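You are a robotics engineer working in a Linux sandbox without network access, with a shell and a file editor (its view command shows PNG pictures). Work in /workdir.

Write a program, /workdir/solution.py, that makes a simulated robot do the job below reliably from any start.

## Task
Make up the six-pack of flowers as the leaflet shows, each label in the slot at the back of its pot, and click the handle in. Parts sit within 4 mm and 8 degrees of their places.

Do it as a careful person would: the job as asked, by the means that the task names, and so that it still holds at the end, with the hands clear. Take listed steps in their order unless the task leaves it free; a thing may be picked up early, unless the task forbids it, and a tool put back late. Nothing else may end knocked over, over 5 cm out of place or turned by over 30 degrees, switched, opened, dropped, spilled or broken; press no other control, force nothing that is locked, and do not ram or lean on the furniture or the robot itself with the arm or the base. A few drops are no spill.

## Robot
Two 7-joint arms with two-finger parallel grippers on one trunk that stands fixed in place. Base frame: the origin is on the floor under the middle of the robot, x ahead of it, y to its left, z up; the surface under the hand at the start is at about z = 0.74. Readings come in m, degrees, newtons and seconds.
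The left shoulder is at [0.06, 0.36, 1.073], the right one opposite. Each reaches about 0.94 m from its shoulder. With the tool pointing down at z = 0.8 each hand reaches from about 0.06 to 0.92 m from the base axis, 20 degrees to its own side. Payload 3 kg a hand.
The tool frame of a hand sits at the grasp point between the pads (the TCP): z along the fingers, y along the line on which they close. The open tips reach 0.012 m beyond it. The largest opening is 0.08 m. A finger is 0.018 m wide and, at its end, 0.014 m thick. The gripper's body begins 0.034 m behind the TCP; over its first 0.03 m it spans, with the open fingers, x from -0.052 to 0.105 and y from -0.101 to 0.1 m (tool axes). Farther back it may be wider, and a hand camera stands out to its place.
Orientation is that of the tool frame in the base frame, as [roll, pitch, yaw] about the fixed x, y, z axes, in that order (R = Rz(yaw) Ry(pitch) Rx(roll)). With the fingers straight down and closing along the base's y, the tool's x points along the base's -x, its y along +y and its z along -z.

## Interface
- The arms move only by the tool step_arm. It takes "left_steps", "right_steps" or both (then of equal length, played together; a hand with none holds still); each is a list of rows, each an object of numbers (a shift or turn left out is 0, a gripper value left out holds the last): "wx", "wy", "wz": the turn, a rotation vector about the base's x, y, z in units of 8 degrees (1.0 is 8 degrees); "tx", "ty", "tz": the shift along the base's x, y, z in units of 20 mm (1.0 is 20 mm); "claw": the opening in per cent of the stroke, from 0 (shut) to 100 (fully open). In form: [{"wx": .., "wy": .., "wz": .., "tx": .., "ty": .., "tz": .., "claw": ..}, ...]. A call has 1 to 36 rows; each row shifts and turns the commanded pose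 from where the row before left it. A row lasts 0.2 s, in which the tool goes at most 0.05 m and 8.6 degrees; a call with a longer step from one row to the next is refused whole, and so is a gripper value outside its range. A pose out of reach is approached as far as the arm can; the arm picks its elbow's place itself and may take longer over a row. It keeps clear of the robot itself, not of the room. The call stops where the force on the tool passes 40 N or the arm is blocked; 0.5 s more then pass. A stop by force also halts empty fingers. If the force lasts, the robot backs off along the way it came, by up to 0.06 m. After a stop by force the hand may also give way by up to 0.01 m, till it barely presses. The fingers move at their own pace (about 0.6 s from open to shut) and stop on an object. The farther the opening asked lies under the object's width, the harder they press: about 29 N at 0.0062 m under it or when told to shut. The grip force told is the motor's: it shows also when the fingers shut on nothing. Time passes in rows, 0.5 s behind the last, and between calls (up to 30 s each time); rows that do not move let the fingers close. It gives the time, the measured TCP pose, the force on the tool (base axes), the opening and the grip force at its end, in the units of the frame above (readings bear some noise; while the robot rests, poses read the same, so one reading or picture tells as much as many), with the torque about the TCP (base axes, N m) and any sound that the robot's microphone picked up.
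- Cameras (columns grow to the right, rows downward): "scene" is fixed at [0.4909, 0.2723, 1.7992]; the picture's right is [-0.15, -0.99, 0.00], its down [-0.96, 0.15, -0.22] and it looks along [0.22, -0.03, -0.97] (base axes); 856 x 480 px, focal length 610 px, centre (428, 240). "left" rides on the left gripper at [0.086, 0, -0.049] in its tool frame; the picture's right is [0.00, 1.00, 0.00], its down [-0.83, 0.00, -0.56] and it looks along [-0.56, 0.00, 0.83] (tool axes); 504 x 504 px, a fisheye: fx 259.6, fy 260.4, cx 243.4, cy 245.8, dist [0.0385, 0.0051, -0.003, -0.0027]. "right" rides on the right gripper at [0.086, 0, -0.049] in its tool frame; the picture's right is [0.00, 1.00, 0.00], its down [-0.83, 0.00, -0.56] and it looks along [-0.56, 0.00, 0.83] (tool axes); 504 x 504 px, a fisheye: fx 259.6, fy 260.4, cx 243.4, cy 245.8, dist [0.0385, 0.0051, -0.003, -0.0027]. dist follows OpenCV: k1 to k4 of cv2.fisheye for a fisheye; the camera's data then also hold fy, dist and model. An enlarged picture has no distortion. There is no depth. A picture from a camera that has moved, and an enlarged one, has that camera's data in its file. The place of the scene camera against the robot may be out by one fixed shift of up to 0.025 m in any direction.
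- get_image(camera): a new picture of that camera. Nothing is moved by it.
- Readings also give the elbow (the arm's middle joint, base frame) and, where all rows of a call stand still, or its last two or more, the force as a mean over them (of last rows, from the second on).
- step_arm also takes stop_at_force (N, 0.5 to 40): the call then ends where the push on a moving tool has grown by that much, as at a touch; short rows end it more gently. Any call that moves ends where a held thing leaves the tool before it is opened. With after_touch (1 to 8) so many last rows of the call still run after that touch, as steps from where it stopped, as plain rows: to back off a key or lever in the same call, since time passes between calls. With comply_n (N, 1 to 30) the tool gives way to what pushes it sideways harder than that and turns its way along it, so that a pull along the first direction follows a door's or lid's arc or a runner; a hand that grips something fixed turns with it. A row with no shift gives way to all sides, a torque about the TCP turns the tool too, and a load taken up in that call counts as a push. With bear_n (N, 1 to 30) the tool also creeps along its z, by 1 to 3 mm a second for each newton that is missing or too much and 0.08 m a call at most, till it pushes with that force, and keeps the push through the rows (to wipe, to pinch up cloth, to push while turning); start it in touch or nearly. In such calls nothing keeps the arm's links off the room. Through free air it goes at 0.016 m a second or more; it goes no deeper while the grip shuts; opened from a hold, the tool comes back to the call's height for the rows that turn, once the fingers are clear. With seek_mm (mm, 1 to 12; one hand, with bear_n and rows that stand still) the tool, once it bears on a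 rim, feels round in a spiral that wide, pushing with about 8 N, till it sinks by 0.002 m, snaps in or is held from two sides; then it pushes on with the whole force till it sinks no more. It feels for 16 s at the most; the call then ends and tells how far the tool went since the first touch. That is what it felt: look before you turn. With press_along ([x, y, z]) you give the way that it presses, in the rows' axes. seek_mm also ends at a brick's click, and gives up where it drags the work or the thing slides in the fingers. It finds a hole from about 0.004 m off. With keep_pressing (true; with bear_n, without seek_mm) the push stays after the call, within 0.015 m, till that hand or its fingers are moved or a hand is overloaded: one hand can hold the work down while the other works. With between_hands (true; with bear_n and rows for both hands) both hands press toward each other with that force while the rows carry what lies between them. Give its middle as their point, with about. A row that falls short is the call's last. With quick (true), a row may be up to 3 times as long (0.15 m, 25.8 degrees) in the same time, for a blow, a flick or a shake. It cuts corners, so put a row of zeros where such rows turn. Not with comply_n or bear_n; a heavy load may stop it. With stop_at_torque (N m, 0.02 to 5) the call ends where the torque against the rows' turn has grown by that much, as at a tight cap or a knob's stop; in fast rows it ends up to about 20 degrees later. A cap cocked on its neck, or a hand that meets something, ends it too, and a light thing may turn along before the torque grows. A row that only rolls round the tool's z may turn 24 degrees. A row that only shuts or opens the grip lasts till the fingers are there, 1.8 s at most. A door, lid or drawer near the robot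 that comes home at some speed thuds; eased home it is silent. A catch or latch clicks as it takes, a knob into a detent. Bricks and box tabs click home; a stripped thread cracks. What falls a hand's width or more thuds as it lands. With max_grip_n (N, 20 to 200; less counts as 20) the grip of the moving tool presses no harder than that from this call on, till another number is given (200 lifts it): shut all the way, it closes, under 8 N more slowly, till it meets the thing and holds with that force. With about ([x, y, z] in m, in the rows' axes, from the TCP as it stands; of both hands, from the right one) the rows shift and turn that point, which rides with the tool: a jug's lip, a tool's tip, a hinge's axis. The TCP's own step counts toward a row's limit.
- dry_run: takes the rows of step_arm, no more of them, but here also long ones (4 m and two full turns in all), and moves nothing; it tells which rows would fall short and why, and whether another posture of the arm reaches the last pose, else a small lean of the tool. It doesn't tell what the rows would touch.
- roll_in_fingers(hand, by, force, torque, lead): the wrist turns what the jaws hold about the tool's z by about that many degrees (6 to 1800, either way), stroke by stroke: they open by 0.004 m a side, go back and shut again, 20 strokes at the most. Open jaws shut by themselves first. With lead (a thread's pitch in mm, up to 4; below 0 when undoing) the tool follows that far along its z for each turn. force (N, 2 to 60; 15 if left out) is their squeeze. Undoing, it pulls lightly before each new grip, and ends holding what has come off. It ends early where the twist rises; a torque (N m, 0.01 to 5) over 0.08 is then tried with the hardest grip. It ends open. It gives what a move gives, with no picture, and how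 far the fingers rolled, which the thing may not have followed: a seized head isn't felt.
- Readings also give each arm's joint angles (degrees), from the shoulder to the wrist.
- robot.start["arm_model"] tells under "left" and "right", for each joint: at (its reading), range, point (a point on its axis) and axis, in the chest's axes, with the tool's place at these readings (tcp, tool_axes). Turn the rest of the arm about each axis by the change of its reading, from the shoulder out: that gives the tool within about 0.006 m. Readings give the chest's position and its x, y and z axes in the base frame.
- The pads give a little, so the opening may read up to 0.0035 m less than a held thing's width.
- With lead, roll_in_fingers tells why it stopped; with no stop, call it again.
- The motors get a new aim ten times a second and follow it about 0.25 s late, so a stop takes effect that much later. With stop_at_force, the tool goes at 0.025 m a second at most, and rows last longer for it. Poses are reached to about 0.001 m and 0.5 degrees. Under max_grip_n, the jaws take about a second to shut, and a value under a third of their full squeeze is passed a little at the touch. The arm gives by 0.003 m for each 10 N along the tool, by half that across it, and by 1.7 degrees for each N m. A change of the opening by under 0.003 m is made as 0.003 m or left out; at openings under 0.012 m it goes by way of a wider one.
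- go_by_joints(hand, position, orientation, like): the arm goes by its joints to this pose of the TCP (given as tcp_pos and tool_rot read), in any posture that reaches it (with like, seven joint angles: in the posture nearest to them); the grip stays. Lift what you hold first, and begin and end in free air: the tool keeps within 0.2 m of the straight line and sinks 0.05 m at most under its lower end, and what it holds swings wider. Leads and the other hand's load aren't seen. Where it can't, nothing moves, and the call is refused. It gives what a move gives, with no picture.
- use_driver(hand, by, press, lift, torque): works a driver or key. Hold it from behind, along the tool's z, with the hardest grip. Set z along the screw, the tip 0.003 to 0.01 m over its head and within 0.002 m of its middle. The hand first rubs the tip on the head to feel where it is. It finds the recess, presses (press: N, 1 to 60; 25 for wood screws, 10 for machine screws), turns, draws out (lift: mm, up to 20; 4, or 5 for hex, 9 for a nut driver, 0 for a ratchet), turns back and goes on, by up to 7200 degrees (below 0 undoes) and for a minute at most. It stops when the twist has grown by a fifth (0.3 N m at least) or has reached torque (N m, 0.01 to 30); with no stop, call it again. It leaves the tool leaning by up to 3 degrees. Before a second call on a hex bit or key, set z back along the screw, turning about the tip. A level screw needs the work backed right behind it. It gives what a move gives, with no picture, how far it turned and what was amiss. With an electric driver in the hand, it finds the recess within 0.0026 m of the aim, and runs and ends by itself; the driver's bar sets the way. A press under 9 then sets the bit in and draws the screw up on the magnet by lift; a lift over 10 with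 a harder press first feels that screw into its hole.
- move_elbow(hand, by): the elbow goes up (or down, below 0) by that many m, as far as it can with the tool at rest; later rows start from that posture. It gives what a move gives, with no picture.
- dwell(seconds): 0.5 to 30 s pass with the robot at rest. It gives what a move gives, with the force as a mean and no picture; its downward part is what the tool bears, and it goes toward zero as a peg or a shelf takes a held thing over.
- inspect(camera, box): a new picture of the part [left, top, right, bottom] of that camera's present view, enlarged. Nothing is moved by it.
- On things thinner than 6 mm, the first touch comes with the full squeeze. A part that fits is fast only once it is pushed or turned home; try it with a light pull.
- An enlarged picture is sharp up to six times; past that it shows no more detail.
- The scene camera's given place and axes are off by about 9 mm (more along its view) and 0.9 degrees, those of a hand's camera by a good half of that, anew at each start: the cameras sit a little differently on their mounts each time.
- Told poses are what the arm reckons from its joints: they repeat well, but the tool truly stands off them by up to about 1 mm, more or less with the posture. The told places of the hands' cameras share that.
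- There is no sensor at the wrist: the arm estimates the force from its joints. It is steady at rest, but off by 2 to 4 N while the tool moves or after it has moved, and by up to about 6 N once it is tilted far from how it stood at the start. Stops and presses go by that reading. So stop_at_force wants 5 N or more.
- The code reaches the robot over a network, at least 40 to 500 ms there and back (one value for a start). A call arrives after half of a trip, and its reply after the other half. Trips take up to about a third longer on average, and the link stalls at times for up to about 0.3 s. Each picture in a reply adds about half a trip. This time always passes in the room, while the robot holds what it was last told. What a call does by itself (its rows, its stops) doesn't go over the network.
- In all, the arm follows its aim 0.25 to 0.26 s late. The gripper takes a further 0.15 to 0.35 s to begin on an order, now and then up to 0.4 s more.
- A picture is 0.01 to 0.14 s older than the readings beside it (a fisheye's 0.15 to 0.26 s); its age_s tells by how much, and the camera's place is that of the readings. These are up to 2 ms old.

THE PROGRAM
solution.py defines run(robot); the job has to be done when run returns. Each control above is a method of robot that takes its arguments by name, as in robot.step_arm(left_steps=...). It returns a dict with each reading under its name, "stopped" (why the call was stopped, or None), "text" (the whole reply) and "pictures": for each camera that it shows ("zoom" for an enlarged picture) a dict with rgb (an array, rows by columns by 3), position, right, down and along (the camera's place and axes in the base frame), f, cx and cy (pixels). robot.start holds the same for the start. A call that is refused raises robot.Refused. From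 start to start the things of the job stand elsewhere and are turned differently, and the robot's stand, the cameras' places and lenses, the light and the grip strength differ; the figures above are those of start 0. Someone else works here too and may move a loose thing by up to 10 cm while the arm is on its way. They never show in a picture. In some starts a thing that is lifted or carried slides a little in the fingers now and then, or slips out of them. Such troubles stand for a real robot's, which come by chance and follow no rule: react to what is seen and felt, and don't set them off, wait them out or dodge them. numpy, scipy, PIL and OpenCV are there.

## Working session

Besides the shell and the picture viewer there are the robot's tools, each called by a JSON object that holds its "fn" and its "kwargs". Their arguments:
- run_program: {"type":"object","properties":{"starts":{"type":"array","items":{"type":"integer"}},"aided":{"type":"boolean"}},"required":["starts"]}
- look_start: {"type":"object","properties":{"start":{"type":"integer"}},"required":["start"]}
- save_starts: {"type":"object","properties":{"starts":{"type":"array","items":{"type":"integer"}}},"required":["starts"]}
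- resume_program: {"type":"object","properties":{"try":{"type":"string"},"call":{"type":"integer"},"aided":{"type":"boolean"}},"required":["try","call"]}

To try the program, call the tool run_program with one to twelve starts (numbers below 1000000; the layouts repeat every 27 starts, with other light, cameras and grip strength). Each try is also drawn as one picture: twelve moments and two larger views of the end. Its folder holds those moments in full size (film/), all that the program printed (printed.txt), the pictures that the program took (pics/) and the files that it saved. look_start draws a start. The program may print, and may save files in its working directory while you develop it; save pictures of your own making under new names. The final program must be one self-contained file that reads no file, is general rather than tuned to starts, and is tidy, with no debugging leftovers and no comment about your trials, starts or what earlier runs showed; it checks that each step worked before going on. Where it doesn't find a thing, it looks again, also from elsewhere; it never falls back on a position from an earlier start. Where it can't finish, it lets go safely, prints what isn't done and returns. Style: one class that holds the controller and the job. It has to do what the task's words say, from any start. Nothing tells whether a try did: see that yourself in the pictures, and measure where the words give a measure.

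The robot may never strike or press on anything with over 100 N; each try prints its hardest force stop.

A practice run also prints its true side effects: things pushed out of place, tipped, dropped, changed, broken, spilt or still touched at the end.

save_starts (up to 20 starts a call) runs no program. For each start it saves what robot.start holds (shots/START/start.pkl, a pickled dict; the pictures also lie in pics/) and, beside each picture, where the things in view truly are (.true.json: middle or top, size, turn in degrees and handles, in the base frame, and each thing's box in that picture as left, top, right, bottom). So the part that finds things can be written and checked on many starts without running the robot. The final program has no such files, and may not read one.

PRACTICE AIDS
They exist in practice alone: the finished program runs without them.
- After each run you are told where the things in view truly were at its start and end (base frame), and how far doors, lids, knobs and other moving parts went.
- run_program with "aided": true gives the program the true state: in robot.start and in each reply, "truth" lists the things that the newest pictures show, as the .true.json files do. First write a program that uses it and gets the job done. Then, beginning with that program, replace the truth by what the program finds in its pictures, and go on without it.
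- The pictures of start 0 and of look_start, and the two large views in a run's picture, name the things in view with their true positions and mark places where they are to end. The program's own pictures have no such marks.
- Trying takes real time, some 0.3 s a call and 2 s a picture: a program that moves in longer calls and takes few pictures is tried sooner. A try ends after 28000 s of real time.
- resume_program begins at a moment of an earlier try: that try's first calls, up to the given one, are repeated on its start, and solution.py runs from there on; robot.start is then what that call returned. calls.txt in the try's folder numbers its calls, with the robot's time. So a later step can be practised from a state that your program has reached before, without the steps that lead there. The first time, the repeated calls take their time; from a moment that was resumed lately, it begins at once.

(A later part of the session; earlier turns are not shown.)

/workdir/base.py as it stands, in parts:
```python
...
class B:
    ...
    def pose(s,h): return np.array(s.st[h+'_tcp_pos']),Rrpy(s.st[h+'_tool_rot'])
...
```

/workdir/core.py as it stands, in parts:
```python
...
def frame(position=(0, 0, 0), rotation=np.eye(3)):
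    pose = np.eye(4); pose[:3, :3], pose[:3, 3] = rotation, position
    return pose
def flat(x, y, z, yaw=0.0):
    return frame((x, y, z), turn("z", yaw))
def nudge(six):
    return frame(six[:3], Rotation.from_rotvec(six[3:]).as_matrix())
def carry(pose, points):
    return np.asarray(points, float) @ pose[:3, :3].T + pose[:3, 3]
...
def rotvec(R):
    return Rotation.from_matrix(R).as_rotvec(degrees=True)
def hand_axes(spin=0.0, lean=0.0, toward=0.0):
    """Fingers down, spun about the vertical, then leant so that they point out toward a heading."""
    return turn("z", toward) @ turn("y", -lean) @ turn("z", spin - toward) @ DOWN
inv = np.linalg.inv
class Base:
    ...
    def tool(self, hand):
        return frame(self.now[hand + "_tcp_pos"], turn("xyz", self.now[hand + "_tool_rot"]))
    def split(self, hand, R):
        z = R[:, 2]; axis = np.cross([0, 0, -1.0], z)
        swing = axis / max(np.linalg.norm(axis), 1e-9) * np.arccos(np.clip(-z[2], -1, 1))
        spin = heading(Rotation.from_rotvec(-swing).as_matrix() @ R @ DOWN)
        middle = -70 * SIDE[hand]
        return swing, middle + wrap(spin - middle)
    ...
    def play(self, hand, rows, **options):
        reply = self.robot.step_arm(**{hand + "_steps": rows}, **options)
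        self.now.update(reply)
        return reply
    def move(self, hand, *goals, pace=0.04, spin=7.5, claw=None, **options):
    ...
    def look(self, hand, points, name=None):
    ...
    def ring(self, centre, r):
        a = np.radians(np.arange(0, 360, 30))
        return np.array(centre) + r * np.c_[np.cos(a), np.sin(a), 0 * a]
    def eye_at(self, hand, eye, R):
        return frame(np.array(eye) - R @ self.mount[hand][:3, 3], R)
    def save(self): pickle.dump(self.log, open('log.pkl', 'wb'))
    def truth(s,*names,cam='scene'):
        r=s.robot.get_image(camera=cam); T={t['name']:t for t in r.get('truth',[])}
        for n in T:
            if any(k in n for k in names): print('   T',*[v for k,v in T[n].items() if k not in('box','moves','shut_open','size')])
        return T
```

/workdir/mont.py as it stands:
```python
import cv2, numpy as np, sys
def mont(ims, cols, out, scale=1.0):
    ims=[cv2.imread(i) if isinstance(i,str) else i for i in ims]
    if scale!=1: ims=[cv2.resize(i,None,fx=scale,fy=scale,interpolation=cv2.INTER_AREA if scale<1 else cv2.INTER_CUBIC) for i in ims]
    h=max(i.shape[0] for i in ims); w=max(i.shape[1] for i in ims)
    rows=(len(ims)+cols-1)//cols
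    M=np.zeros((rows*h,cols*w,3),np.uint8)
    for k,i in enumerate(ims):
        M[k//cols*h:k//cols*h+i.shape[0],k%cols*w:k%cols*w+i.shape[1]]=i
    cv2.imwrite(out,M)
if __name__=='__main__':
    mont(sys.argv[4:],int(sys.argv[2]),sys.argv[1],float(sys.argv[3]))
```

{"fn": "run_program", "kwargs": {"starts": [0], "aided": true}}

```text
start 0: the program ran to its end; ended at 66 s after 58 calls; force stops 0; side effects: none; picture: runs/007_start0/film.png
truly, at the start (base frame, m): plant carrier middle [0.752, 0.229, 0.758], turned -102.0 degrees; pot deck middle [0.644, 0.507, 0.758], turned -98.0 degrees; red flower middle [0.888, -0.053, 0.768], turned -82.0 degrees; red label middle [0.623, -0.035, 0.78], turned -89.0 degrees; yellow flower middle [0.748, -0.205, 0.768], turned -131.0 degrees; yellow label middle [0.674, -0.089, 0.78], turned -89.0 degrees; purple flower middle [0.734, 0.041, 0.768], turned -96.0 degrees; purple label middle [0.672, 0.021, 0.78], turned -89.0 degrees; white flower middle [0.811, -0.073, 0.768], turned -88.0 degrees; white label middle [0.626, -0.09, 0.78], turned -89.0 degrees; orange flower middle [0.738, -0.099, 0.768], turned -90.0 degrees; orange label middle [0.624, 0.02, 0.78], turned -89.0 degrees; pink flower middle [0.837, 0.029, 0.768], turned -100.0 degrees; pink label middle [0.673, -0.034, 0.78], turned -89.0 degrees; carrier handle middle [0.825, 0.535, 0.819], turned -78.0 degrees; yellow flower leaves middle [0.746, -0.202, 0.822], turned to 0.0 degrees (shut 0.0, open 75.0)
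truly, at the end (base frame, m): plant carrier middle [0.752, 0.229, 0.758], turned -102.0 degrees; pot deck middle [0.644, 0.507, 0.758], turned -98.0 degrees; red flower middle [0.888, -0.053, 0.768], turned -82.0 degrees; red label middle [0.623, -0.035, 0.78], turned -89.0 degrees; yellow flower middle [0.748, -0.205, 0.768], turned -131.0 degrees; yellow label middle [0.674, -0.089, 0.78], turned -89.0 degrees; purple flower middle [0.734, 0.041, 0.768], turned -96.0 degrees; purple label middle [0.672, 0.021, 0.78], turned -89.0 degrees; white flower middle [0.811, -0.073, 0.768], turned -88.0 degrees; white label middle [0.626, -0.09, 0.78], turned -89.0 degrees; orange flower middle [0.738, -0.099, 0.768], turned -90.0 degrees; orange label middle [0.624, 0.02, 0.78], turned -89.0 degrees; pink flower middle [0.837, 0.029, 0.768], turned -100.0 degrees; pink label middle [0.673, -0.034, 0.78], turned -89.0 degrees; carrier handle middle [0.825, 0.535, 0.819], turned -78.0 degrees; label block middle [0.648, -0.035, 0.752], turned -89.0 degrees
truly, parts that move: yellow flower leaves turns from 0 (shut) to 75 (open) degrees: 0 at the start, 0 to 0 on the way, 0 at the end; purple flower leaves turns from 0 (shut) to 75 (open) degrees: -0 at the start, -0 to -0 on the way, -0 at the end; orange flower leaves turns from 0 (shut) to 75 (open) degrees: -0 at the start, -0 to -0 on the way, -0 at the end; pink flower leaves turns from 0 (shut) to 75 (open) degrees: -0 at the start, -0 to -0 on the way, -0 at the end
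[[ 7.000e-04 -8.278e-01 -5.611e-01  8.470e-02]
 [ 1.000e+00  2.000e-04  9.000e-04 -6.000e-04]
 [-6.000e-04 -5.611e-01  8.278e-01 -4.800e-02]
 [ 0.000e+00  0.000e+00  0.000e+00  1.000e+00]]
  short left 32.5 None [0.0, -0.2, -1.3]
  short left 136.2 None [1.1, -1.3, -0.6]
  short right 6.5 None [1.5, -1.3, -1.6]
  short right 56.3 None [0.8, 0.3, -1.9]
   T orange flower leaves [0.734, -0.1, 0.821] [-1.0, -0.03, 0.0] [0.734, -0.099, 0.791] -0.0
   T yellow flower leaves [0.746, -0.202, 0.822] [-0.8, 0.6, 0.0] [0.745, -0.203, 0.791] 0.0
   T orange flower leaves [0.734, -0.1, 0.821] [-1.0, -0.03, 0.0] [0.734, -0.099, 0.791] -0.0
   T pink flower leaves [0.833, 0.03, 0.822] [-0.99, 0.17, 0.0] [0.833, 0.03, 0.791] -0.0
```

```bash
cd /workdir; R=runs/007_start0; python3 mont.py v/a.png 6 0.63 $R/{c0,c1,c2,c3,s0,s1,corner,d0,d1,d2,h0,h1,h2,h3,h4,leaf0,leaf1,r0,r1,r2,all,p0,p2,l0}.png
```

```text
(no output)
```

View /workdir/v/a.png

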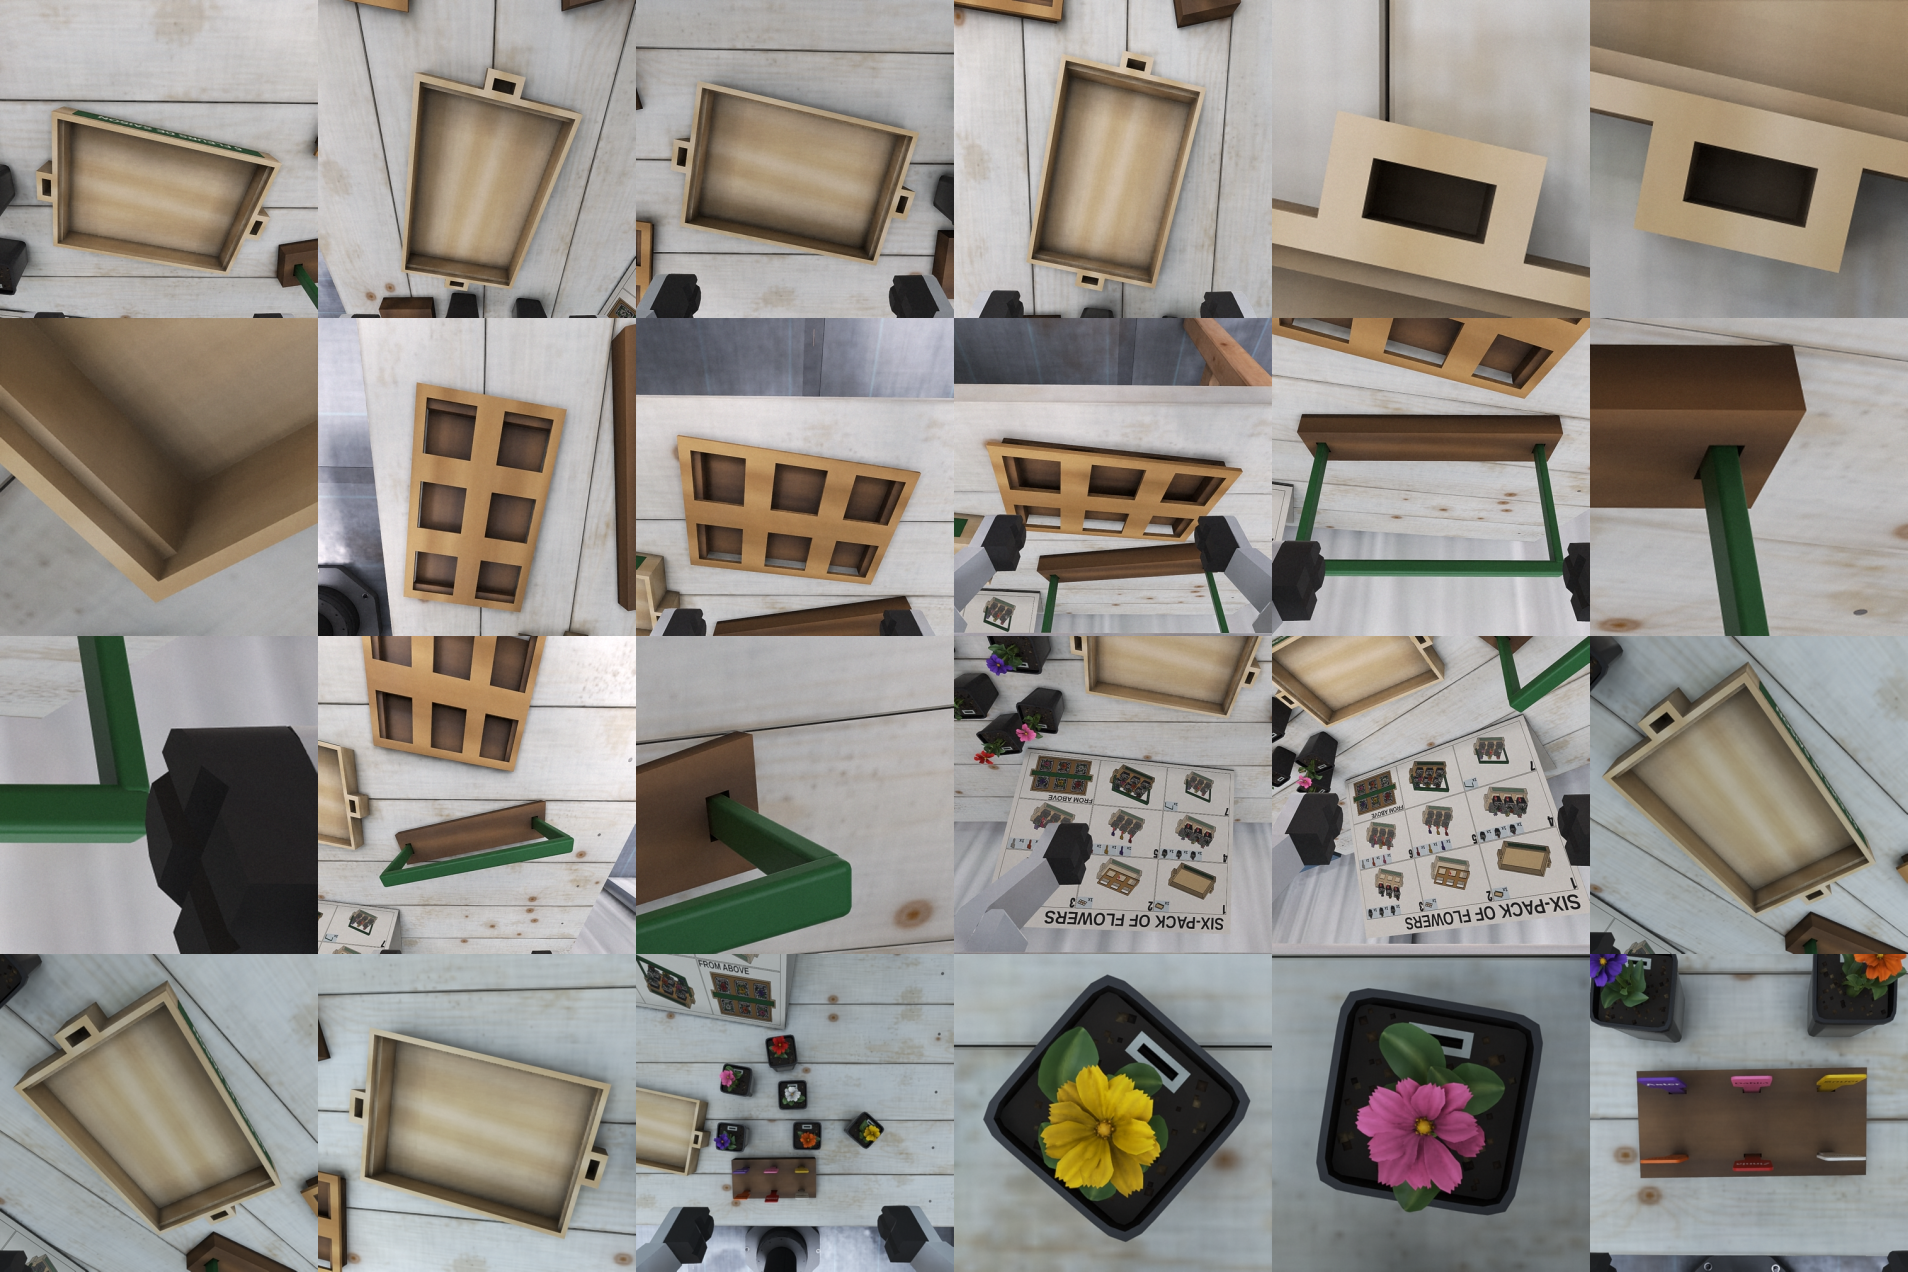

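```bash
cd /workdir; cat > meas.py <<'E'
from core import *
from mont import mont
def load(run): return {p['name']:p for p in pickle.load(open(f'runs/{run}/log.pkl','rb'))}
FIX={'left':np.eye(4),'right':np.eye(4)}
def proj(v,P,fix=None):
    c=carry(inv(v['told']@(FIX[v['hand']] if fix is None else fix)),P)
    return c[...,:2]/c[...,2:]*v['f']+v['centre']
def rect(v,pose,xr,yr,ppm=5,grid=10,gamma=1):
    xs=np.arange(xr[0],xr[1],1/ppm); ys=np.arange(yr[1],yr[0],-1/ppm)
    X,Y=np.meshgrid(xs,ys); P=carry(pose,np.stack([X,Y,X*0],-1)/1000)
    uv=proj(v,P).astype('f')
    im=cv2.remap(v['rgb'][...,::-1].copy(),uv[...,0],uv[...,1],cv2.INTER_CUBIC)
    im=((im/255)**gamma*255).astype('u1')
    if grid:
        o=im.copy()
        for x in range(int(np.ceil(xr[0]/grid))*grid,int(xr[1]),grid):
            u=int(round((x-xr[0])*ppm)); cv2.line(o,(u,0),(u,9999),(255,255,0))
            for i in (im,o): cv2.putText(i,str(x),(u+1,10),0,.33,(0,0,255))
        for y in range(int(np.ceil(yr[0]/grid))*grid,int(yr[1]),grid):
            w=int(round((yr[1]-y)*ppm)); cv2.line(o,(0,w),(9999,w),(255,255,0))
            for i in (im,o): cv2.putText(i,str(y),(0,w-1),0,.33,(0,0,255))
        im=cv2.addWeighted(im,.7,o,.3,0)
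    return im
E
python3 - <<'E'
from meas import *
L=load('007_start0')
for n,v in L.items():
    m=inv(v['tool'])@v['told']; print(n,v['hand'],v['f'],v['fy'],np.round(m[:3,3]*1000,1),np.round(rotvec(inv(v['mount'])[:3,:3]@m[:3,:3]),2))
a=rect(L['c2'],flat(0.752,0.229,0.776,-102),(-135,135),(-85,85),3.5)
b=rect(L['d0'],flat(0.644,0.507,0.76,-98),(-135,135),(-85,85),3.5)
mont([a,b],2,'v/a.png')
E
```

```text
c0 left 406.7 406.7 [ 84.9  -0.8 -48.5] [-0.17  0.04 -0.01]
c1 left 404.4 404.4 [ 84.7  -0.7 -48.7] [-0.06 -0.   -0.08]
c2 left 423.5 423.5 [ 84.4  -0.3 -48.1] [-0.12 -0.05 -0.07]
c3 left 398.0 398.0 [ 84.3  -0.2 -48.6] [-0.14 -0.07  0.03]
s0 left 1880.1 1880.1 [ 84.6  -0.9 -48.8] [-0.08 -0.03 -0.04]
s1 left 1880.1 1880.1 [ 84.5  -0.2 -48. ] [-0.13 -0.14  0.  ]
corner left 1581.0 1581.0 [ 84.8  -0.3 -48.5] [-0.02 -0.   -0.02]
d0 left 405.9 405.9 [ 85.   -0.8 -47.9] [-0.1  -0.06 -0.01]
d1 left 390.1 390.1 [ 85.   -0.2 -48.7] [-0.04  0.04 -0.04]
d2 left 378.3 378.3 [ 85.2  -0.3 -48.4] [ 0.01 -0.01 -0.07]
h0 left 534.6 534.6 [ 85.1  -0.7 -48.4] [-0.07 -0.05 -0.  ]
h1 left 1880.1 1880.1 [ 85.3  -0.8 -48.5] [-0.1  -0.08  0.03]
h2 left 1880.1 1880.1 [ 85.3  -0.5 -48.3] [-0.11 -0.09  0.03]
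h3 left 281.1 281.1 [ 84.8  -0.5 -48.6] [-0.07 -0.02  0.01]
h4 left 990.0 990.0 [ 84.7  -0.6 -48.1] [-0.05 -0.04 -0.02]
leaf0 left 413.9 413.9 [ 84.7  -0.7 -48.5] [-0.03 -0.03 -0.05]
leaf1 left 483.3 483.3 [ 84.8  -0.7 -48.2] [-0.    0.03 -0.08]
r0 right 544.1 544.1 [ 85.3   1.  -49.4] [-0.08 -0.03  0.01]
r1 right 542.9 542.9 [ 85.2   1.2 -49.3] [-0.01 -0.02  0.02]
r2 right 495.5 495.5 [ 85.1   0.9 -49.5] [-0.14 -0.12  0.02]
all right 301.4 301.4 [ 85.4   1.3 -49.7] [-0.03 -0.08  0.04]
p0 right 1083.6 1083.6 [ 85.2   1.2 -49.2] [-0.17 -0.06  0.1 ]
p1 right 1082.5 1082.5 [ 85.2   0.4 -49.2] [-0.11 -0.1  -0.09]
p2 right 1081.3 1081.3 [ 84.9   1.  -49.1] [-0.06 -0.12 -0.03]
l0 right 484.9 484.9 [ 85.    0.5 -49.4] [-0.1  -0.04  0.01]
```

View /workdir/v/a.png

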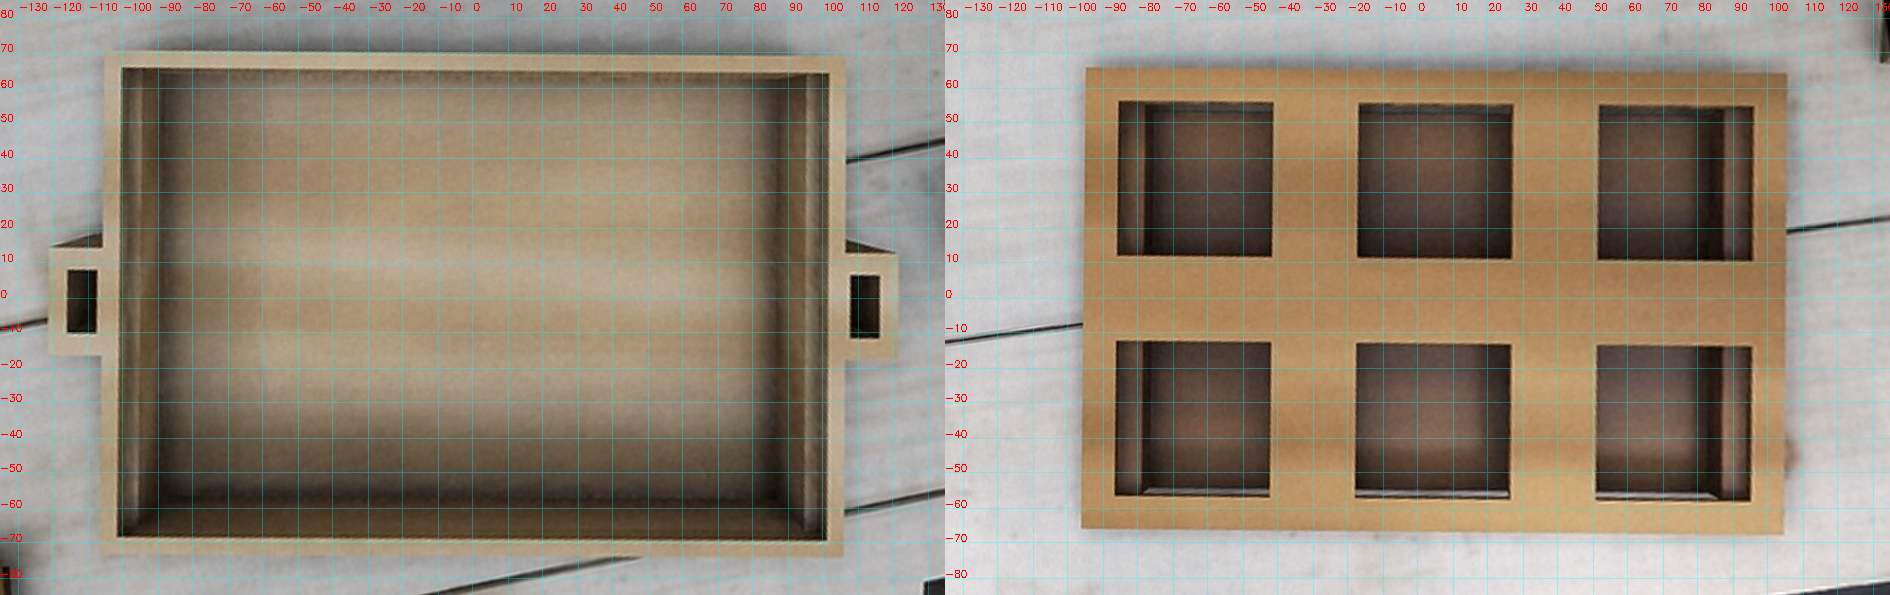

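```bash
cd /workdir; cat >> meas.py <<'E'
from scipy.optimize import least_squares
def box2(cx,cy,hx,hy): return [(cx-hx,cy-hy),(cx+hx,cy-hy),(cx+hx,cy+hy),(cx-hx,cy+hy)]
def outline(corners,z,dark,n=None,step=3,closed=True,trim=0.12):
    out=[]; C=np.array(corners,float)
    pairs=list(zip(C,np.roll(C,-1,0)))[:None if closed else -1]
    for i,(a,b) in enumerate(pairs):
        l=np.linalg.norm(b-a); t=(b-a)/l
        k=n if n else max(2,int(l/step))
        for s in np.linspace(trim,1-trim,k): out.append([*((a+s*(b-a))/1000),z/1000,t[0],t[1],0,-t[1],t[0],0,dark])
    return np.array(out)
def hits(v,pr,E,reach):
    uv=pr(E[:,:3]); t=pr(E[:,:3]+1e-4*E[:,3:6])-uv; t/=np.linalg.norm(t,axis=1)[:,None]
    n=np.c_[-t[:,1],t[:,0]]; n*=np.sign(((pr(E[:,:3]+1e-4*E[:,6:9])-uv)*n).sum(1))[:,None]
    if 'sm' not in v: v['sm']=cv2.GaussianBlur(v['rgb'].astype('f'),(0,0),0.8)
    s=np.arange(-reach-1,reach+1.01,0.5)
    G=uv[:,None]+s[None,:,None]*n[:,None]
    prof=sum(cv2.remap(v['sm'],*(G+k*t[:,None]).astype('f').transpose(2,0,1),cv2.INTER_LINEAR,borderMode=cv2.BORDER_REPLICATE) for k in(-1.5,0,1.5))/3
    g=prof[:,2:]-prof[:,:-2]; s=s[1:-1]
    st=np.where(E[:,9:10]==0,np.linalg.norm(g,axis=2)/1.7,-g.mean(2)*E[:,9:10])
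    pk=(st[:,1:-1]>=st[:,2:])&(st[:,1:-1]>st[:,:-2])
    k=np.argmax(st[:,1:-1]*pk*np.exp(-0.5*(s[1:-1]/reach)**2),1)+1; i=np.arange(len(E))
    a,b,c=st[i,k-1],st[i,k],st[i,k+1]
    d=s[k]+0.5*np.clip(0.5*(a-c)/np.minimum(a-2*b+c,-1e-6),-1,1)
    w=np.clip((b-1.5)/5,0,1)*pk[i,k-1]*((uv>3)&(uv<500)).all(1)
    return uv+d[:,None]*n,n,w
def bundle(items,x0,sig,reaches,verbose=True):
    """items: list of (view, fn(x)->(pr,E))"""
    x=np.array(x0,float); x0=x.copy(); sig=np.array(sig,float)
    for reach in reaches:
        H=[]
        for v,fn in items:
            pr,E=fn(x); H.append(hits(v,pr,E,reach))
        def res(x):
            o=[]
            for (v,fn),(q,n,w) in zip(items,H):
                pr,E=fn(x); o.append(((pr(E[:,:3])-q)*n).sum(1)*w)
            return np.concatenate(o+[(x-x0)/sig*0.3])
        r=least_squares(res,x,x_scale=sig,loss='cauchy',f_scale=max(reach/5,0.4),max_nfev=12); x=r.x
    if verbose:
        o=0
        for (v,fn),(q,n,w) in zip(items,H):
            e=r.fun[o:o+len(w)][w>0.5]; o+=len(w); print(v['name'],'%.2f/%.2f'%(np.median(abs(e)),(w>0.5).mean()),end=' ')
        print()
    return x
def camfn(v,c):
    M=inv(v['told']@nudge(c[:6]))
    def pr(P):
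        q=carry(M,P); return q[...,:2]/q[...,2:]*v['f']*(1+c[6])+v['centre']
    return pr
def place(pose,E):
    R=pose[:3,:3]; return np.c_[carry(pose,E[:,:3]),E[:,3:6]@R.T,E[:,6:9]@R.T,E[:,9]]
def draw(v,pr,E,k=2):
    im=cv2.resize(v['rgb'][...,::-1],None,fx=k,fy=k,interpolation=cv2.INTER_CUBIC)
    for u in pr(E[:,:3]):
        if np.all(abs(u)<2000): cv2.circle(im,tuple(np.round(((u+.5)*k-.5)*8).astype(int)),8,(0,0,255),-1,cv2.LINE_AA,3)
    return im
E
cat > m1.py <<'E'
from meas import *
np.set_printoptions(suppress=True,linewidth=200)
L=load('007_start0')
def carrier(d):
    ix,iy,sy,sx,sw,lug=d
    return np.vstack([outline(box2(0,0,ix,iy),36,1,25),outline(box2(0,0,75,111),36,0,16)]+[outline(box2(0,g*sy,sx,sw),36,1,5) for g in(1,-1)]+[outline([(-lug,g*111),(-lug,g*127),(lug,g*127),(lug,g*111)],36,0,4,closed=False) for g in(1,-1)])
for h,names in (('left','c0 c1 c2 c3'),('right','r0 r1 r2')):
  for fs in (1e-6,0.05):
    items=[(L[n],lambda x,v=L[n]:(camfn(v,x),place(flat(x[7],x[8],.74,x[9]),carrier(x[10:])))) for n in names.split()]
    x=bundle(items,[0,0,0.01*(h=='left'),0,0,0,0,.752,.229,-12,70,106,117,9.5,4.5,16],[.01]*3+[.02]*3+[fs,.005,.005,1]+[.01]*6,[12,8,5,3])
    x=bundle(items,x,[.01]*3+[.02]*3+[fs,.005,.005,1]+[1]*6,[3,2,2])
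    print(h,np.round(x[:3]*1000,2),np.round(np.degrees(x[3:6]),2),np.round(x[6:],4))
E
python3 m1.py
```

```text
c0 0.28/0.82 c1 0.42/0.81 c2 0.75/0.66 c3 0.71/0.71 
c0 0.18/0.71 c1 0.19/0.66 c2 0.21/0.45 c3 0.65/0.65 
left [ 9.35  7.69 -9.17] [ 0.87 -2.28  4.42] [ -0.       0.7541   0.2294 -17.2301  69.885  106.0062 116.9517   9.4605   4.3551  16.0614]
c0 0.37/0.80 c1 0.31/0.79 c2 0.17/0.98 c3 0.44/0.82 
c0 0.29/0.73 c1 0.36/0.97 c2 0.12/0.96 c3 0.29/0.96 
left [-5.2   3.88 -7.78] [ 0.8   1.79 -4.66] [ -0.0154   0.751    0.2269  -7.4247  69.8792 105.9388 116.9712   9.343    4.4204  15.9937]
r0 0.13/0.98 r1 0.12/0.98 r2 0.17/0.98 
r0 0.11/0.96 r1 0.10/0.96 r2 0.16/0.97 
right [-6.3  -1.55  8.19] [-0.04  1.3  -1.69] [ -0.       0.7499   0.2299  -9.2723  69.9143 105.875  116.9142   9.3455   4.3607  16.0919]
r0 0.15/0.98 r1 0.14/0.98 r2 0.14/0.98 
r0 0.13/0.97 r1 0.11/0.97 r2 0.14/0.96 
right [-6.23 -1.13 11.3 ] [ 0.04  1.28 -1.56] [ -0.0103   0.75     0.2299  -9.4139  69.8922 105.8896 116.9143   9.3448   4.3498  16.0858]
```

```bash
cd /workdir; cat > m1.py <<'E'
from meas import *
np.set_printoptions(suppress=True,linewidth=200)
L=load('007_start0')
def carrier(d):
    ix,iy,sy,sx,sw,lug=d
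    return np.vstack([outline(box2(0,0,ix,iy),36,1,25),outline(box2(0,0,75,111),36,0,16)]+[outline(box2(0,g*sy,sx,sw),36,1,5) for g in(1,-1)]+[outline([(-lug,g*111),(-lug,g*127),(lug,g*127),(lug,g*111)],36,0,4,closed=False) for g in(1,-1)])
E0=place(flat(.752,.229,.74,-12),carrier([70,106,117,9.4,4.4,16]))
ims=[]
for n in 'c0 c1 c2 c3 r0 r1 r2'.split():
    v=L[n]; best=None
    for dz in (0,-0.012):
      x=bundle([(v,lambda x:(camfn(v,np.r_[x,0]),E0))],[0,0,dz,0,0,0],[.02]*3+[.02]*3,[14,10,8,5,3,2],False)
      x=bundle([(v,lambda x:(camfn(v,np.r_[x,0]),E0))],x,[.1]*3+[.1]*3,[3,2,2])
      print(n,np.round(x[:3]*1000,2),np.round(np.degrees(x[3:6]),2), 'base shift',np.round(v['told'][:3,:3]@x[:3]*1000,1))
    ims.append(draw(v,camfn(v,np.zeros(7)),E0,1))
mont(ims,4,'v/a.png',0.8)
E
python3 m1.py
```

```text
c0 0.45/0.74 
c0 [-26.65  -3.01  -7.04] [-0.59  4.57  2.86] base shift [ -6.5 -26.7   4.1]
c0 0.05/0.92 
c0 [  1.32  -0.76 -14.23] [ 0.56  0.24 -0.16] base shift [-8.6  1.3 11.4]
c1 0.47/0.79 
c1 [-6.52 14.92 -6.07] [2.57 1.35 0.12] base shift [-6.5 -8.9 13.4]
c1 0.06/0.98 
c1 [ -0.    -0.62 -13.67] [ 0.17  0.25 -0.16] base shift [ 0.1  8.2 11. ]
c2 0.07/0.96 
c2 [ -2.1    0.11 -12.63] [ 0.26  0.45 -0.34] base shift [ 3.   2.1 12.3]
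c2 0.07/0.96 
c2 [ -2.08   0.13 -12.63] [ 0.26  0.45 -0.34] base shift [ 3.   2.1 12.3]
c3 0.05/0.97 
c3 [ -0.53  -1.05 -12.71] [ 0.33  0.32 -0.09] base shift [-0.5  3.1 12.4]
c3 0.05/0.97 
c3 [ -0.52  -1.06 -12.71] [ 0.33  0.32 -0.09] base shift [-0.5  3.1 12.4]
r0 0.07/0.92 
r0 [ 0.93 -0.34  8.71] [-0.05 -0.25  0.55] base shift [ 2.6  3.9 -7.4]
r0 0.07/0.93 
r0 [ 0.93 -0.35  8.72] [-0.05 -0.24  0.55] base shift [ 2.6  3.9 -7.4]
r1 0.08/0.96 
r1 [ 0.69 -0.16  8.74] [-0.03 -0.25  0.5 ] base shift [ 2.7  4.  -7.3]
r1 0.08/0.96 
r1 [ 0.69 -0.15  8.74] [-0.02 -0.25  0.5 ] base shift [ 2.7  4.  -7.3]
r2 0.07/0.96 
r2 [ 0.33 -0.39  9.25] [ 0.15 -0.1   0.9 ] base shift [-2.3  1.1 -8.9]
r2 0.14/0.75 
r2 [15.93  4.93  6.84] [ 0.99 -3.17 -0.19] base shift [ -6.1 -15.   -7.8]
```

View /workdir/v/a.png

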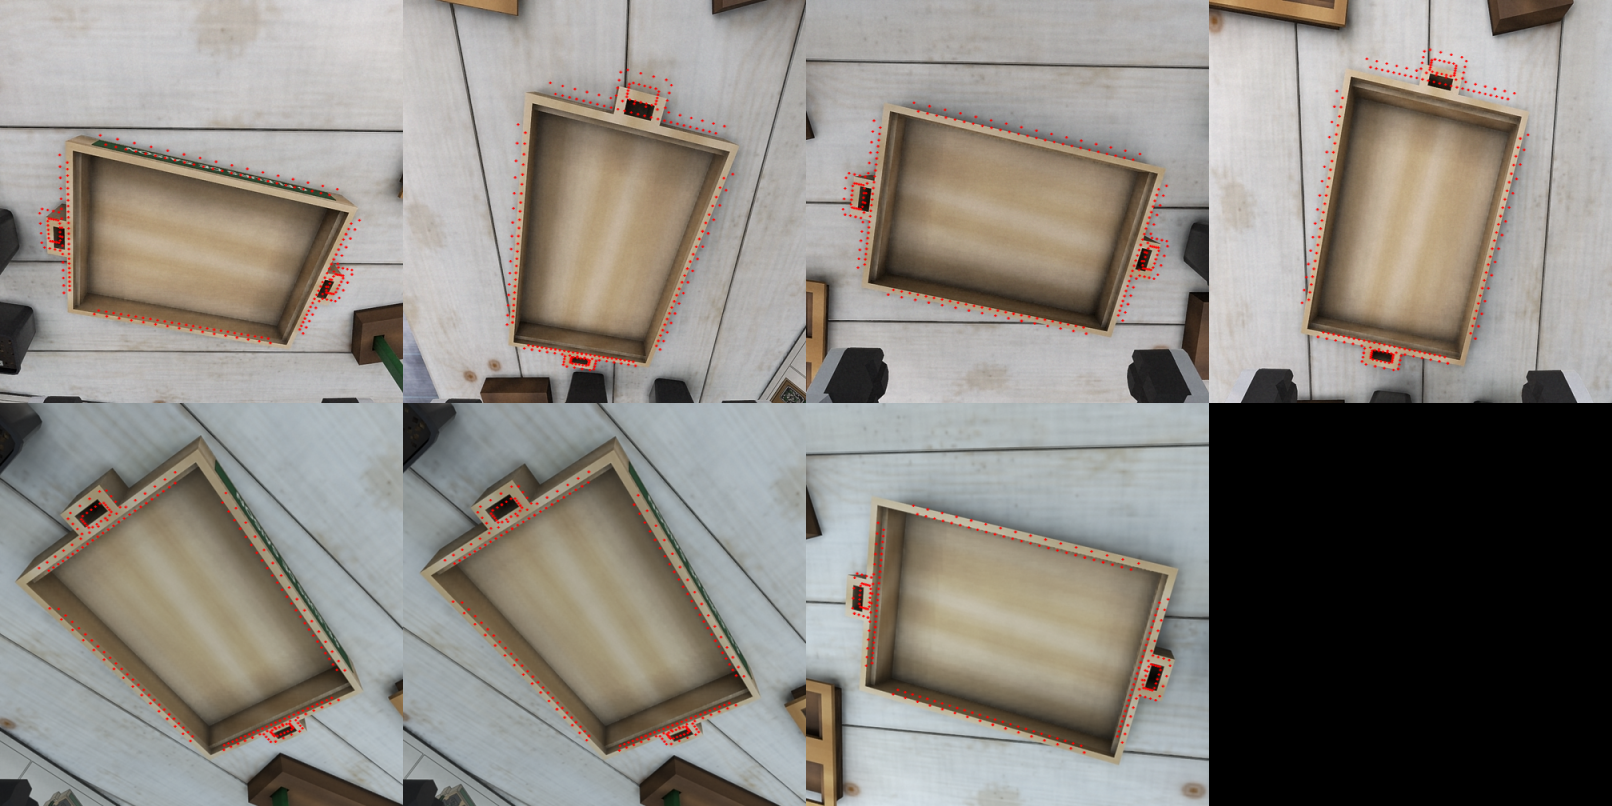

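```bash
cd /workdir; cat >> meas.py <<'E'
FIX['left']=nudge(np.r_[np.array([-0.4,-0.6,-13.2])/1000,np.radians([0.33,0.31,-0.19])])
FIX['right']=nudge(np.r_[np.array([0.6,-0.35,9.0])/1000,np.radians([0.05,-0.18,0.7])])
UP=frame(rotation=np.array([[0,0,-1.],[-1,0,0],[0,1,0]]))
E
python3 - <<'E'
from meas import *
np.set_printoptions(suppress=True,linewidth=200)
L=load('007_start0')
def deck(d):
    px,py,h=d
    return np.vstack([outline(box2(i*px,j*py,h,h),0,1,6) for i in(-.5,.5) for j in(-1,0,1)]+[outline(box2(0,0,69,105),0,0,20)])
v=dict(L['d0']); v['told']=v['told']@FIX['left']
fn=lambda x:(camfn(v,np.r_[x[:6],0]),place(flat(.644,.507,.76,-8),deck(x[6:])))
x=bundle([(v,fn)],[0]*6+[72,72,23],[.005]*6+[.1]*3,[6,4,3]);x=bundle([(v,fn)],x,[.02]*6+[3]*3,[3,2,2]);print(x)
a=rect(L['p0'],flat(0.748,-0.205,0.796,-131),(-30,30),(-30,30),10,5,0.6)
b=rect(L['p0'],flat(0.748,-0.205,0.791,-131),(-15,15),(2,32),20,2,0.6)
c=rect(L['h0'],flat(0.825,0.535,0.74,12)@frame([-0.007,0,0])@UP,(-140,140),(0,165),2.2,10)
d=rect(L['h1'],flat(0.825,0.535,0.74,12)@frame([-0.007,0,0])@UP,(-140,-100),(10,50),15,2,.6)
e=rect(L['h2'],flat(0.825,0.535,0.74,12)@frame([-0.009,0,0])@UP,(-130,-90),(125,165),15,2,.6)
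f=rect(L['h4'],flat(0.825,0.535,0.894,12),(-20,20),(90,130),15,2,.6)
mont([a,b,c,d,e,f],3,'v/a.png')
E
```

```text
d0 0.06/1.00 
d0 0.06/1.00 
[ 0.0005783  -0.00023259  0.00019793 -0.00386547  0.0015574  -0.00385352 71.82739814 71.81071922 23.18931613]
```

View /workdir/v/a.png

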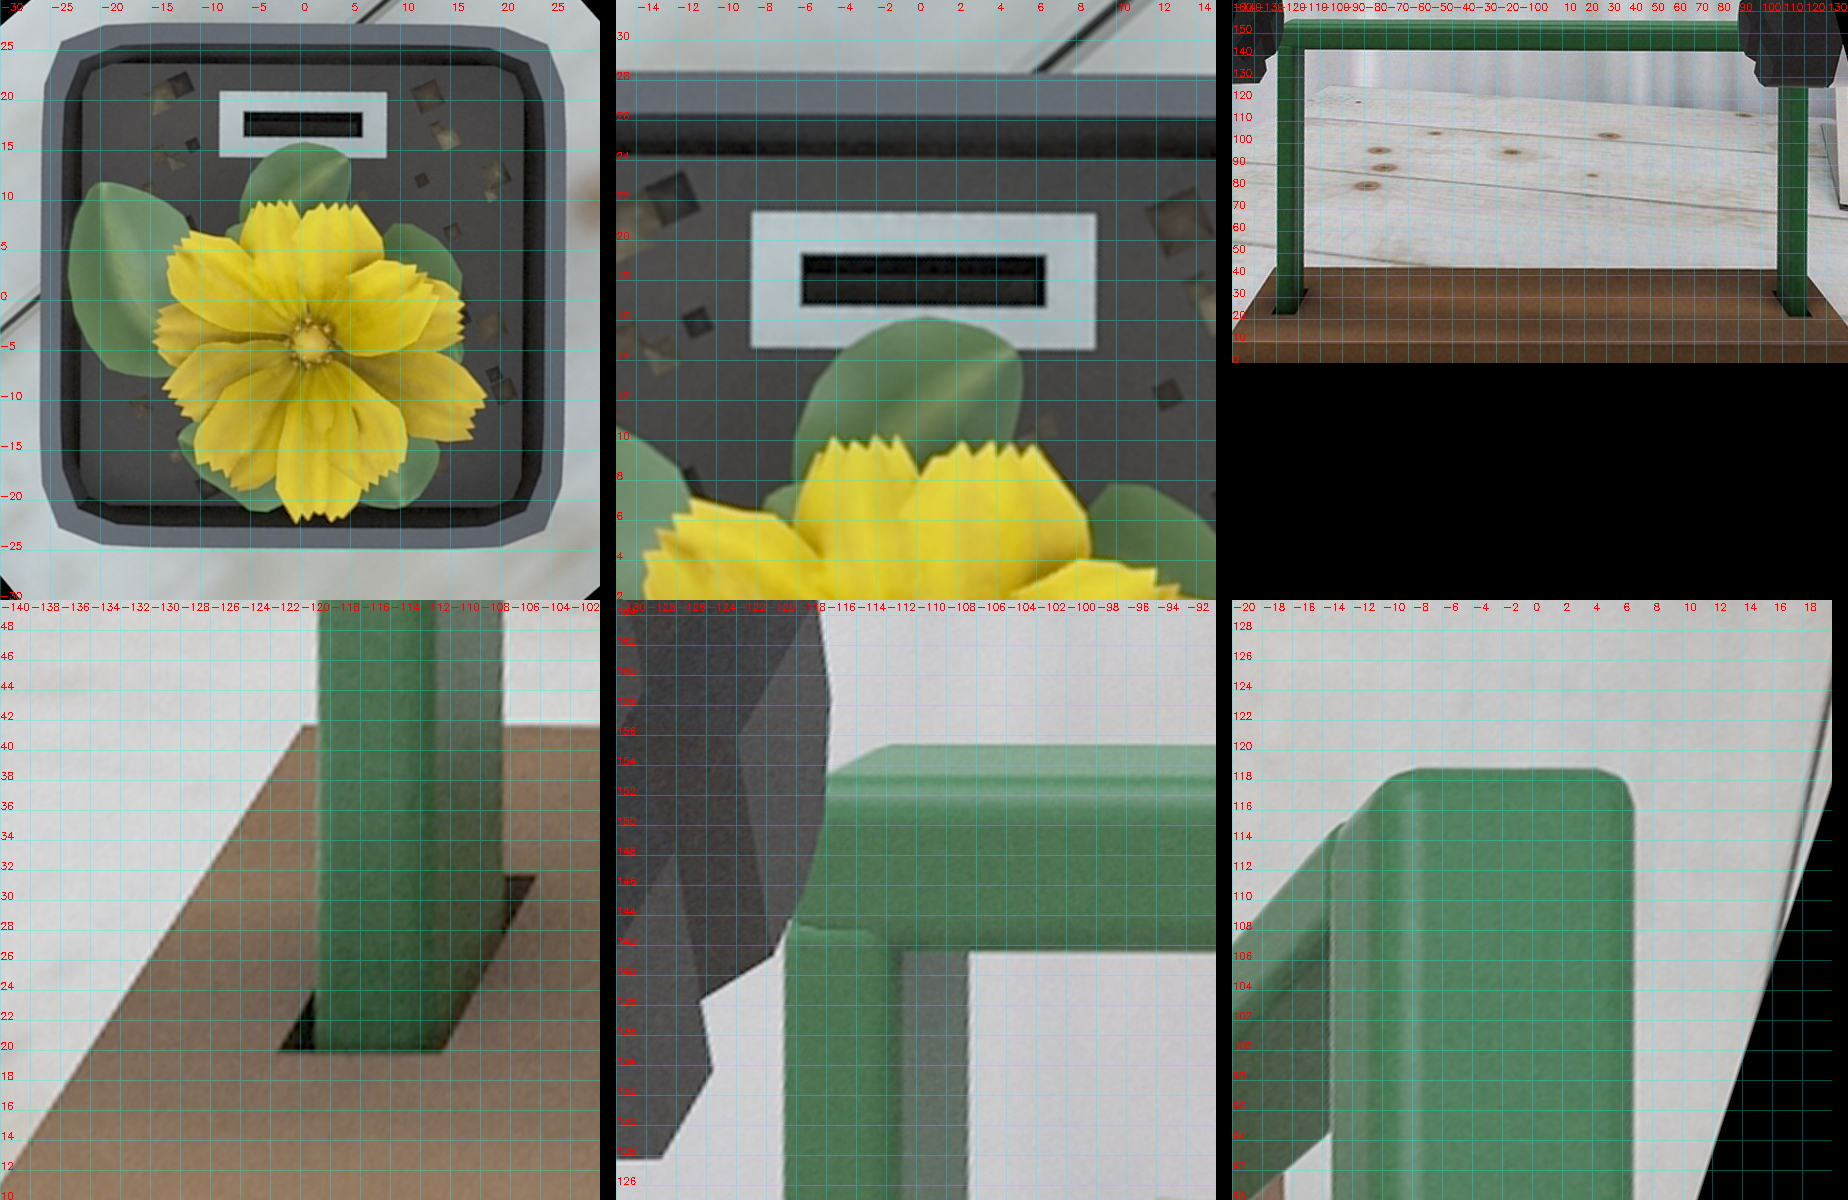

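```bash
cd /workdir; cat >> core.py <<'E'
    def settle(self, hand, goal, tol=0.0004, tries=4, **o):
        for _ in range(tries):
            at = self.tool(hand); d = goal[:3, 3] - at[:3, 3]; r = rotvec(goal[:3, :3] @ at[:3, :3].T)
            if np.linalg.norm(d) < tol and np.linalg.norm(r) < 0.3: break
            aim = self.aim[hand]
            self.move(hand, frame(aim[:3, 3] + 0.8 * d, Rotation.from_rotvec(0.7*r, degrees=True).as_matrix() @ aim[:3, :3]), **o)
    def claw(self, hand, width, **o):
        r = self.play(hand, [{"claw": float(width / 0.08 * 100)}], **o)
        return r[hand + '_grip_width'], r[hand + '_gripper_force']
E
cat > ex.py <<'E'
def run(robot):
    b=Base(robot)
    b.fix['left']=nudge(np.r_[np.array([-0.4,-0.6,-13.2])/1000,np.radians([0.33,0.31,-0.19])])
    b.fix['right']=nudge(np.r_[np.array([0.6,-0.35,9.0])/1000,np.radians([0.05,-0.18,0.7])])
    P=flat(0.749,-0.206,0,-41); R=hand_axes(-41+90)
    b.move('right',frame([0.75,-0.2,0.92],R),claw=0)
    for off in (0.028,0.024,0.020,0.0163,0.012,0.006):
        p=carry(P,[off,0,0])
        b.move('right',frame(p+[0,0,0.87],R)); b.settle('right',frame(p+[0,0,0.87],R))
        b.move('right',frame(p+[0,0,0.812],R),pace=0.003,stop_at_force=5)
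        print('off',off,'tip z',round(b.tool('right')[2,3]-0.012,4))
        b.truth('yellow flower',cam='right')
        b.move('right',frame(p+[0,0,0.87],R))
    b.move('right',frame([0.6,-0.2,1.0],hand_axes()),claw=100)
    R=hand_axes(-89)
    b.move('left',frame([0.6245,0.02,0.95],R),claw=25)
    b.move('left',frame([0.6245,0.02,0.83],R)); b.settle('left',frame([0.6245,0.02,0.83],R))
    b.look('left',b.ring([0.6245,0.02,0.79],0.04),'a0')
    b.move('left',frame([0.6245,0.02,0.818],R))
    print(b.claw('left',0,max_grip_n=20))
    b.move('left',frame([0.6245,0.02,0.90],R),pace=0.01); print(b.now['left_force'])
    b.move('left',frame([0.66,0.15,0.90],R),pace=0.02)
    b.truth('orange label',cam='left')
    b.look('left',b.ring([0.66,0.15,0.865],0.05),'a1')
    b.move('right',b.eye_at('right',[0.42,0.0,0.92],hand_axes(30,35,30)))
    b.look('right',b.ring([0.66,0.15,0.865],0.05),'a2')
    b.look('right',b.ring([0.66,0.15,0.84],0.01),'a3')
    b.move('left',frame([0.6245,0.02,0.90],R),pace=0.02)
    b.move('left',frame([0.6245,0.02,0.842],R),pace=0.01); b.settle('left',frame([0.6245,0.02,0.842],R))
    b.look('left',b.ring([0.6245,0.02,0.77],0.02),'a4')
    b.move('left',frame([0.6245,0.02,0.829],R),pace=0.003,stop_at_force=5)
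    print(b.claw('left',0.01))
    b.truth('orange label',cam='left')
    b.move('left',frame([0.6245,0.1,1.0],R),claw=60)
    b.move('right',frame([0.5,-0.2,1.0],hand_axes()))
    R=hand_axes(-78,18,12); H=np.array([0.825,0.535,0.888])
    b.move('left',frame(H+[0,0,0.08],R))
    b.look('left',b.ring(H,0.1),'b0')
    b.move('left',frame(H+[0,0,0.003],R),pace=0.01,stop_at_force=8)
    print(b.claw('left',0,max_grip_n=40))
    b.truth('handle')
    b.move('left',frame(H+[0,0,0.08],R),pace=0.01); print(b.now['left_force'])
    H=np.array([0.752,0.229,0.95]); R=hand_axes(-102,18,-12)
    b.move('left',frame(H,R),pace=0.02)
    b.truth('handle')
    b.look('left',b.ring(H-[0,0,0.1],0.14),'b1')
    b.move('right',b.eye_at('right',[0.45,0.05,0.92],hand_axes(20,35,20)))
    b.look('right',b.ring(H-[0,0,0.1],0.14),'b2')
    b.look('right',b.ring(H+[-0.024,-0.114,-0.155],0.02),'b3')
    b.look('right',b.ring(H+[0.024,0.114,-0.155],0.02),'b4')
    b.save()
E
cat core.py ex.py > solution.py
```

```text
(no output)
```

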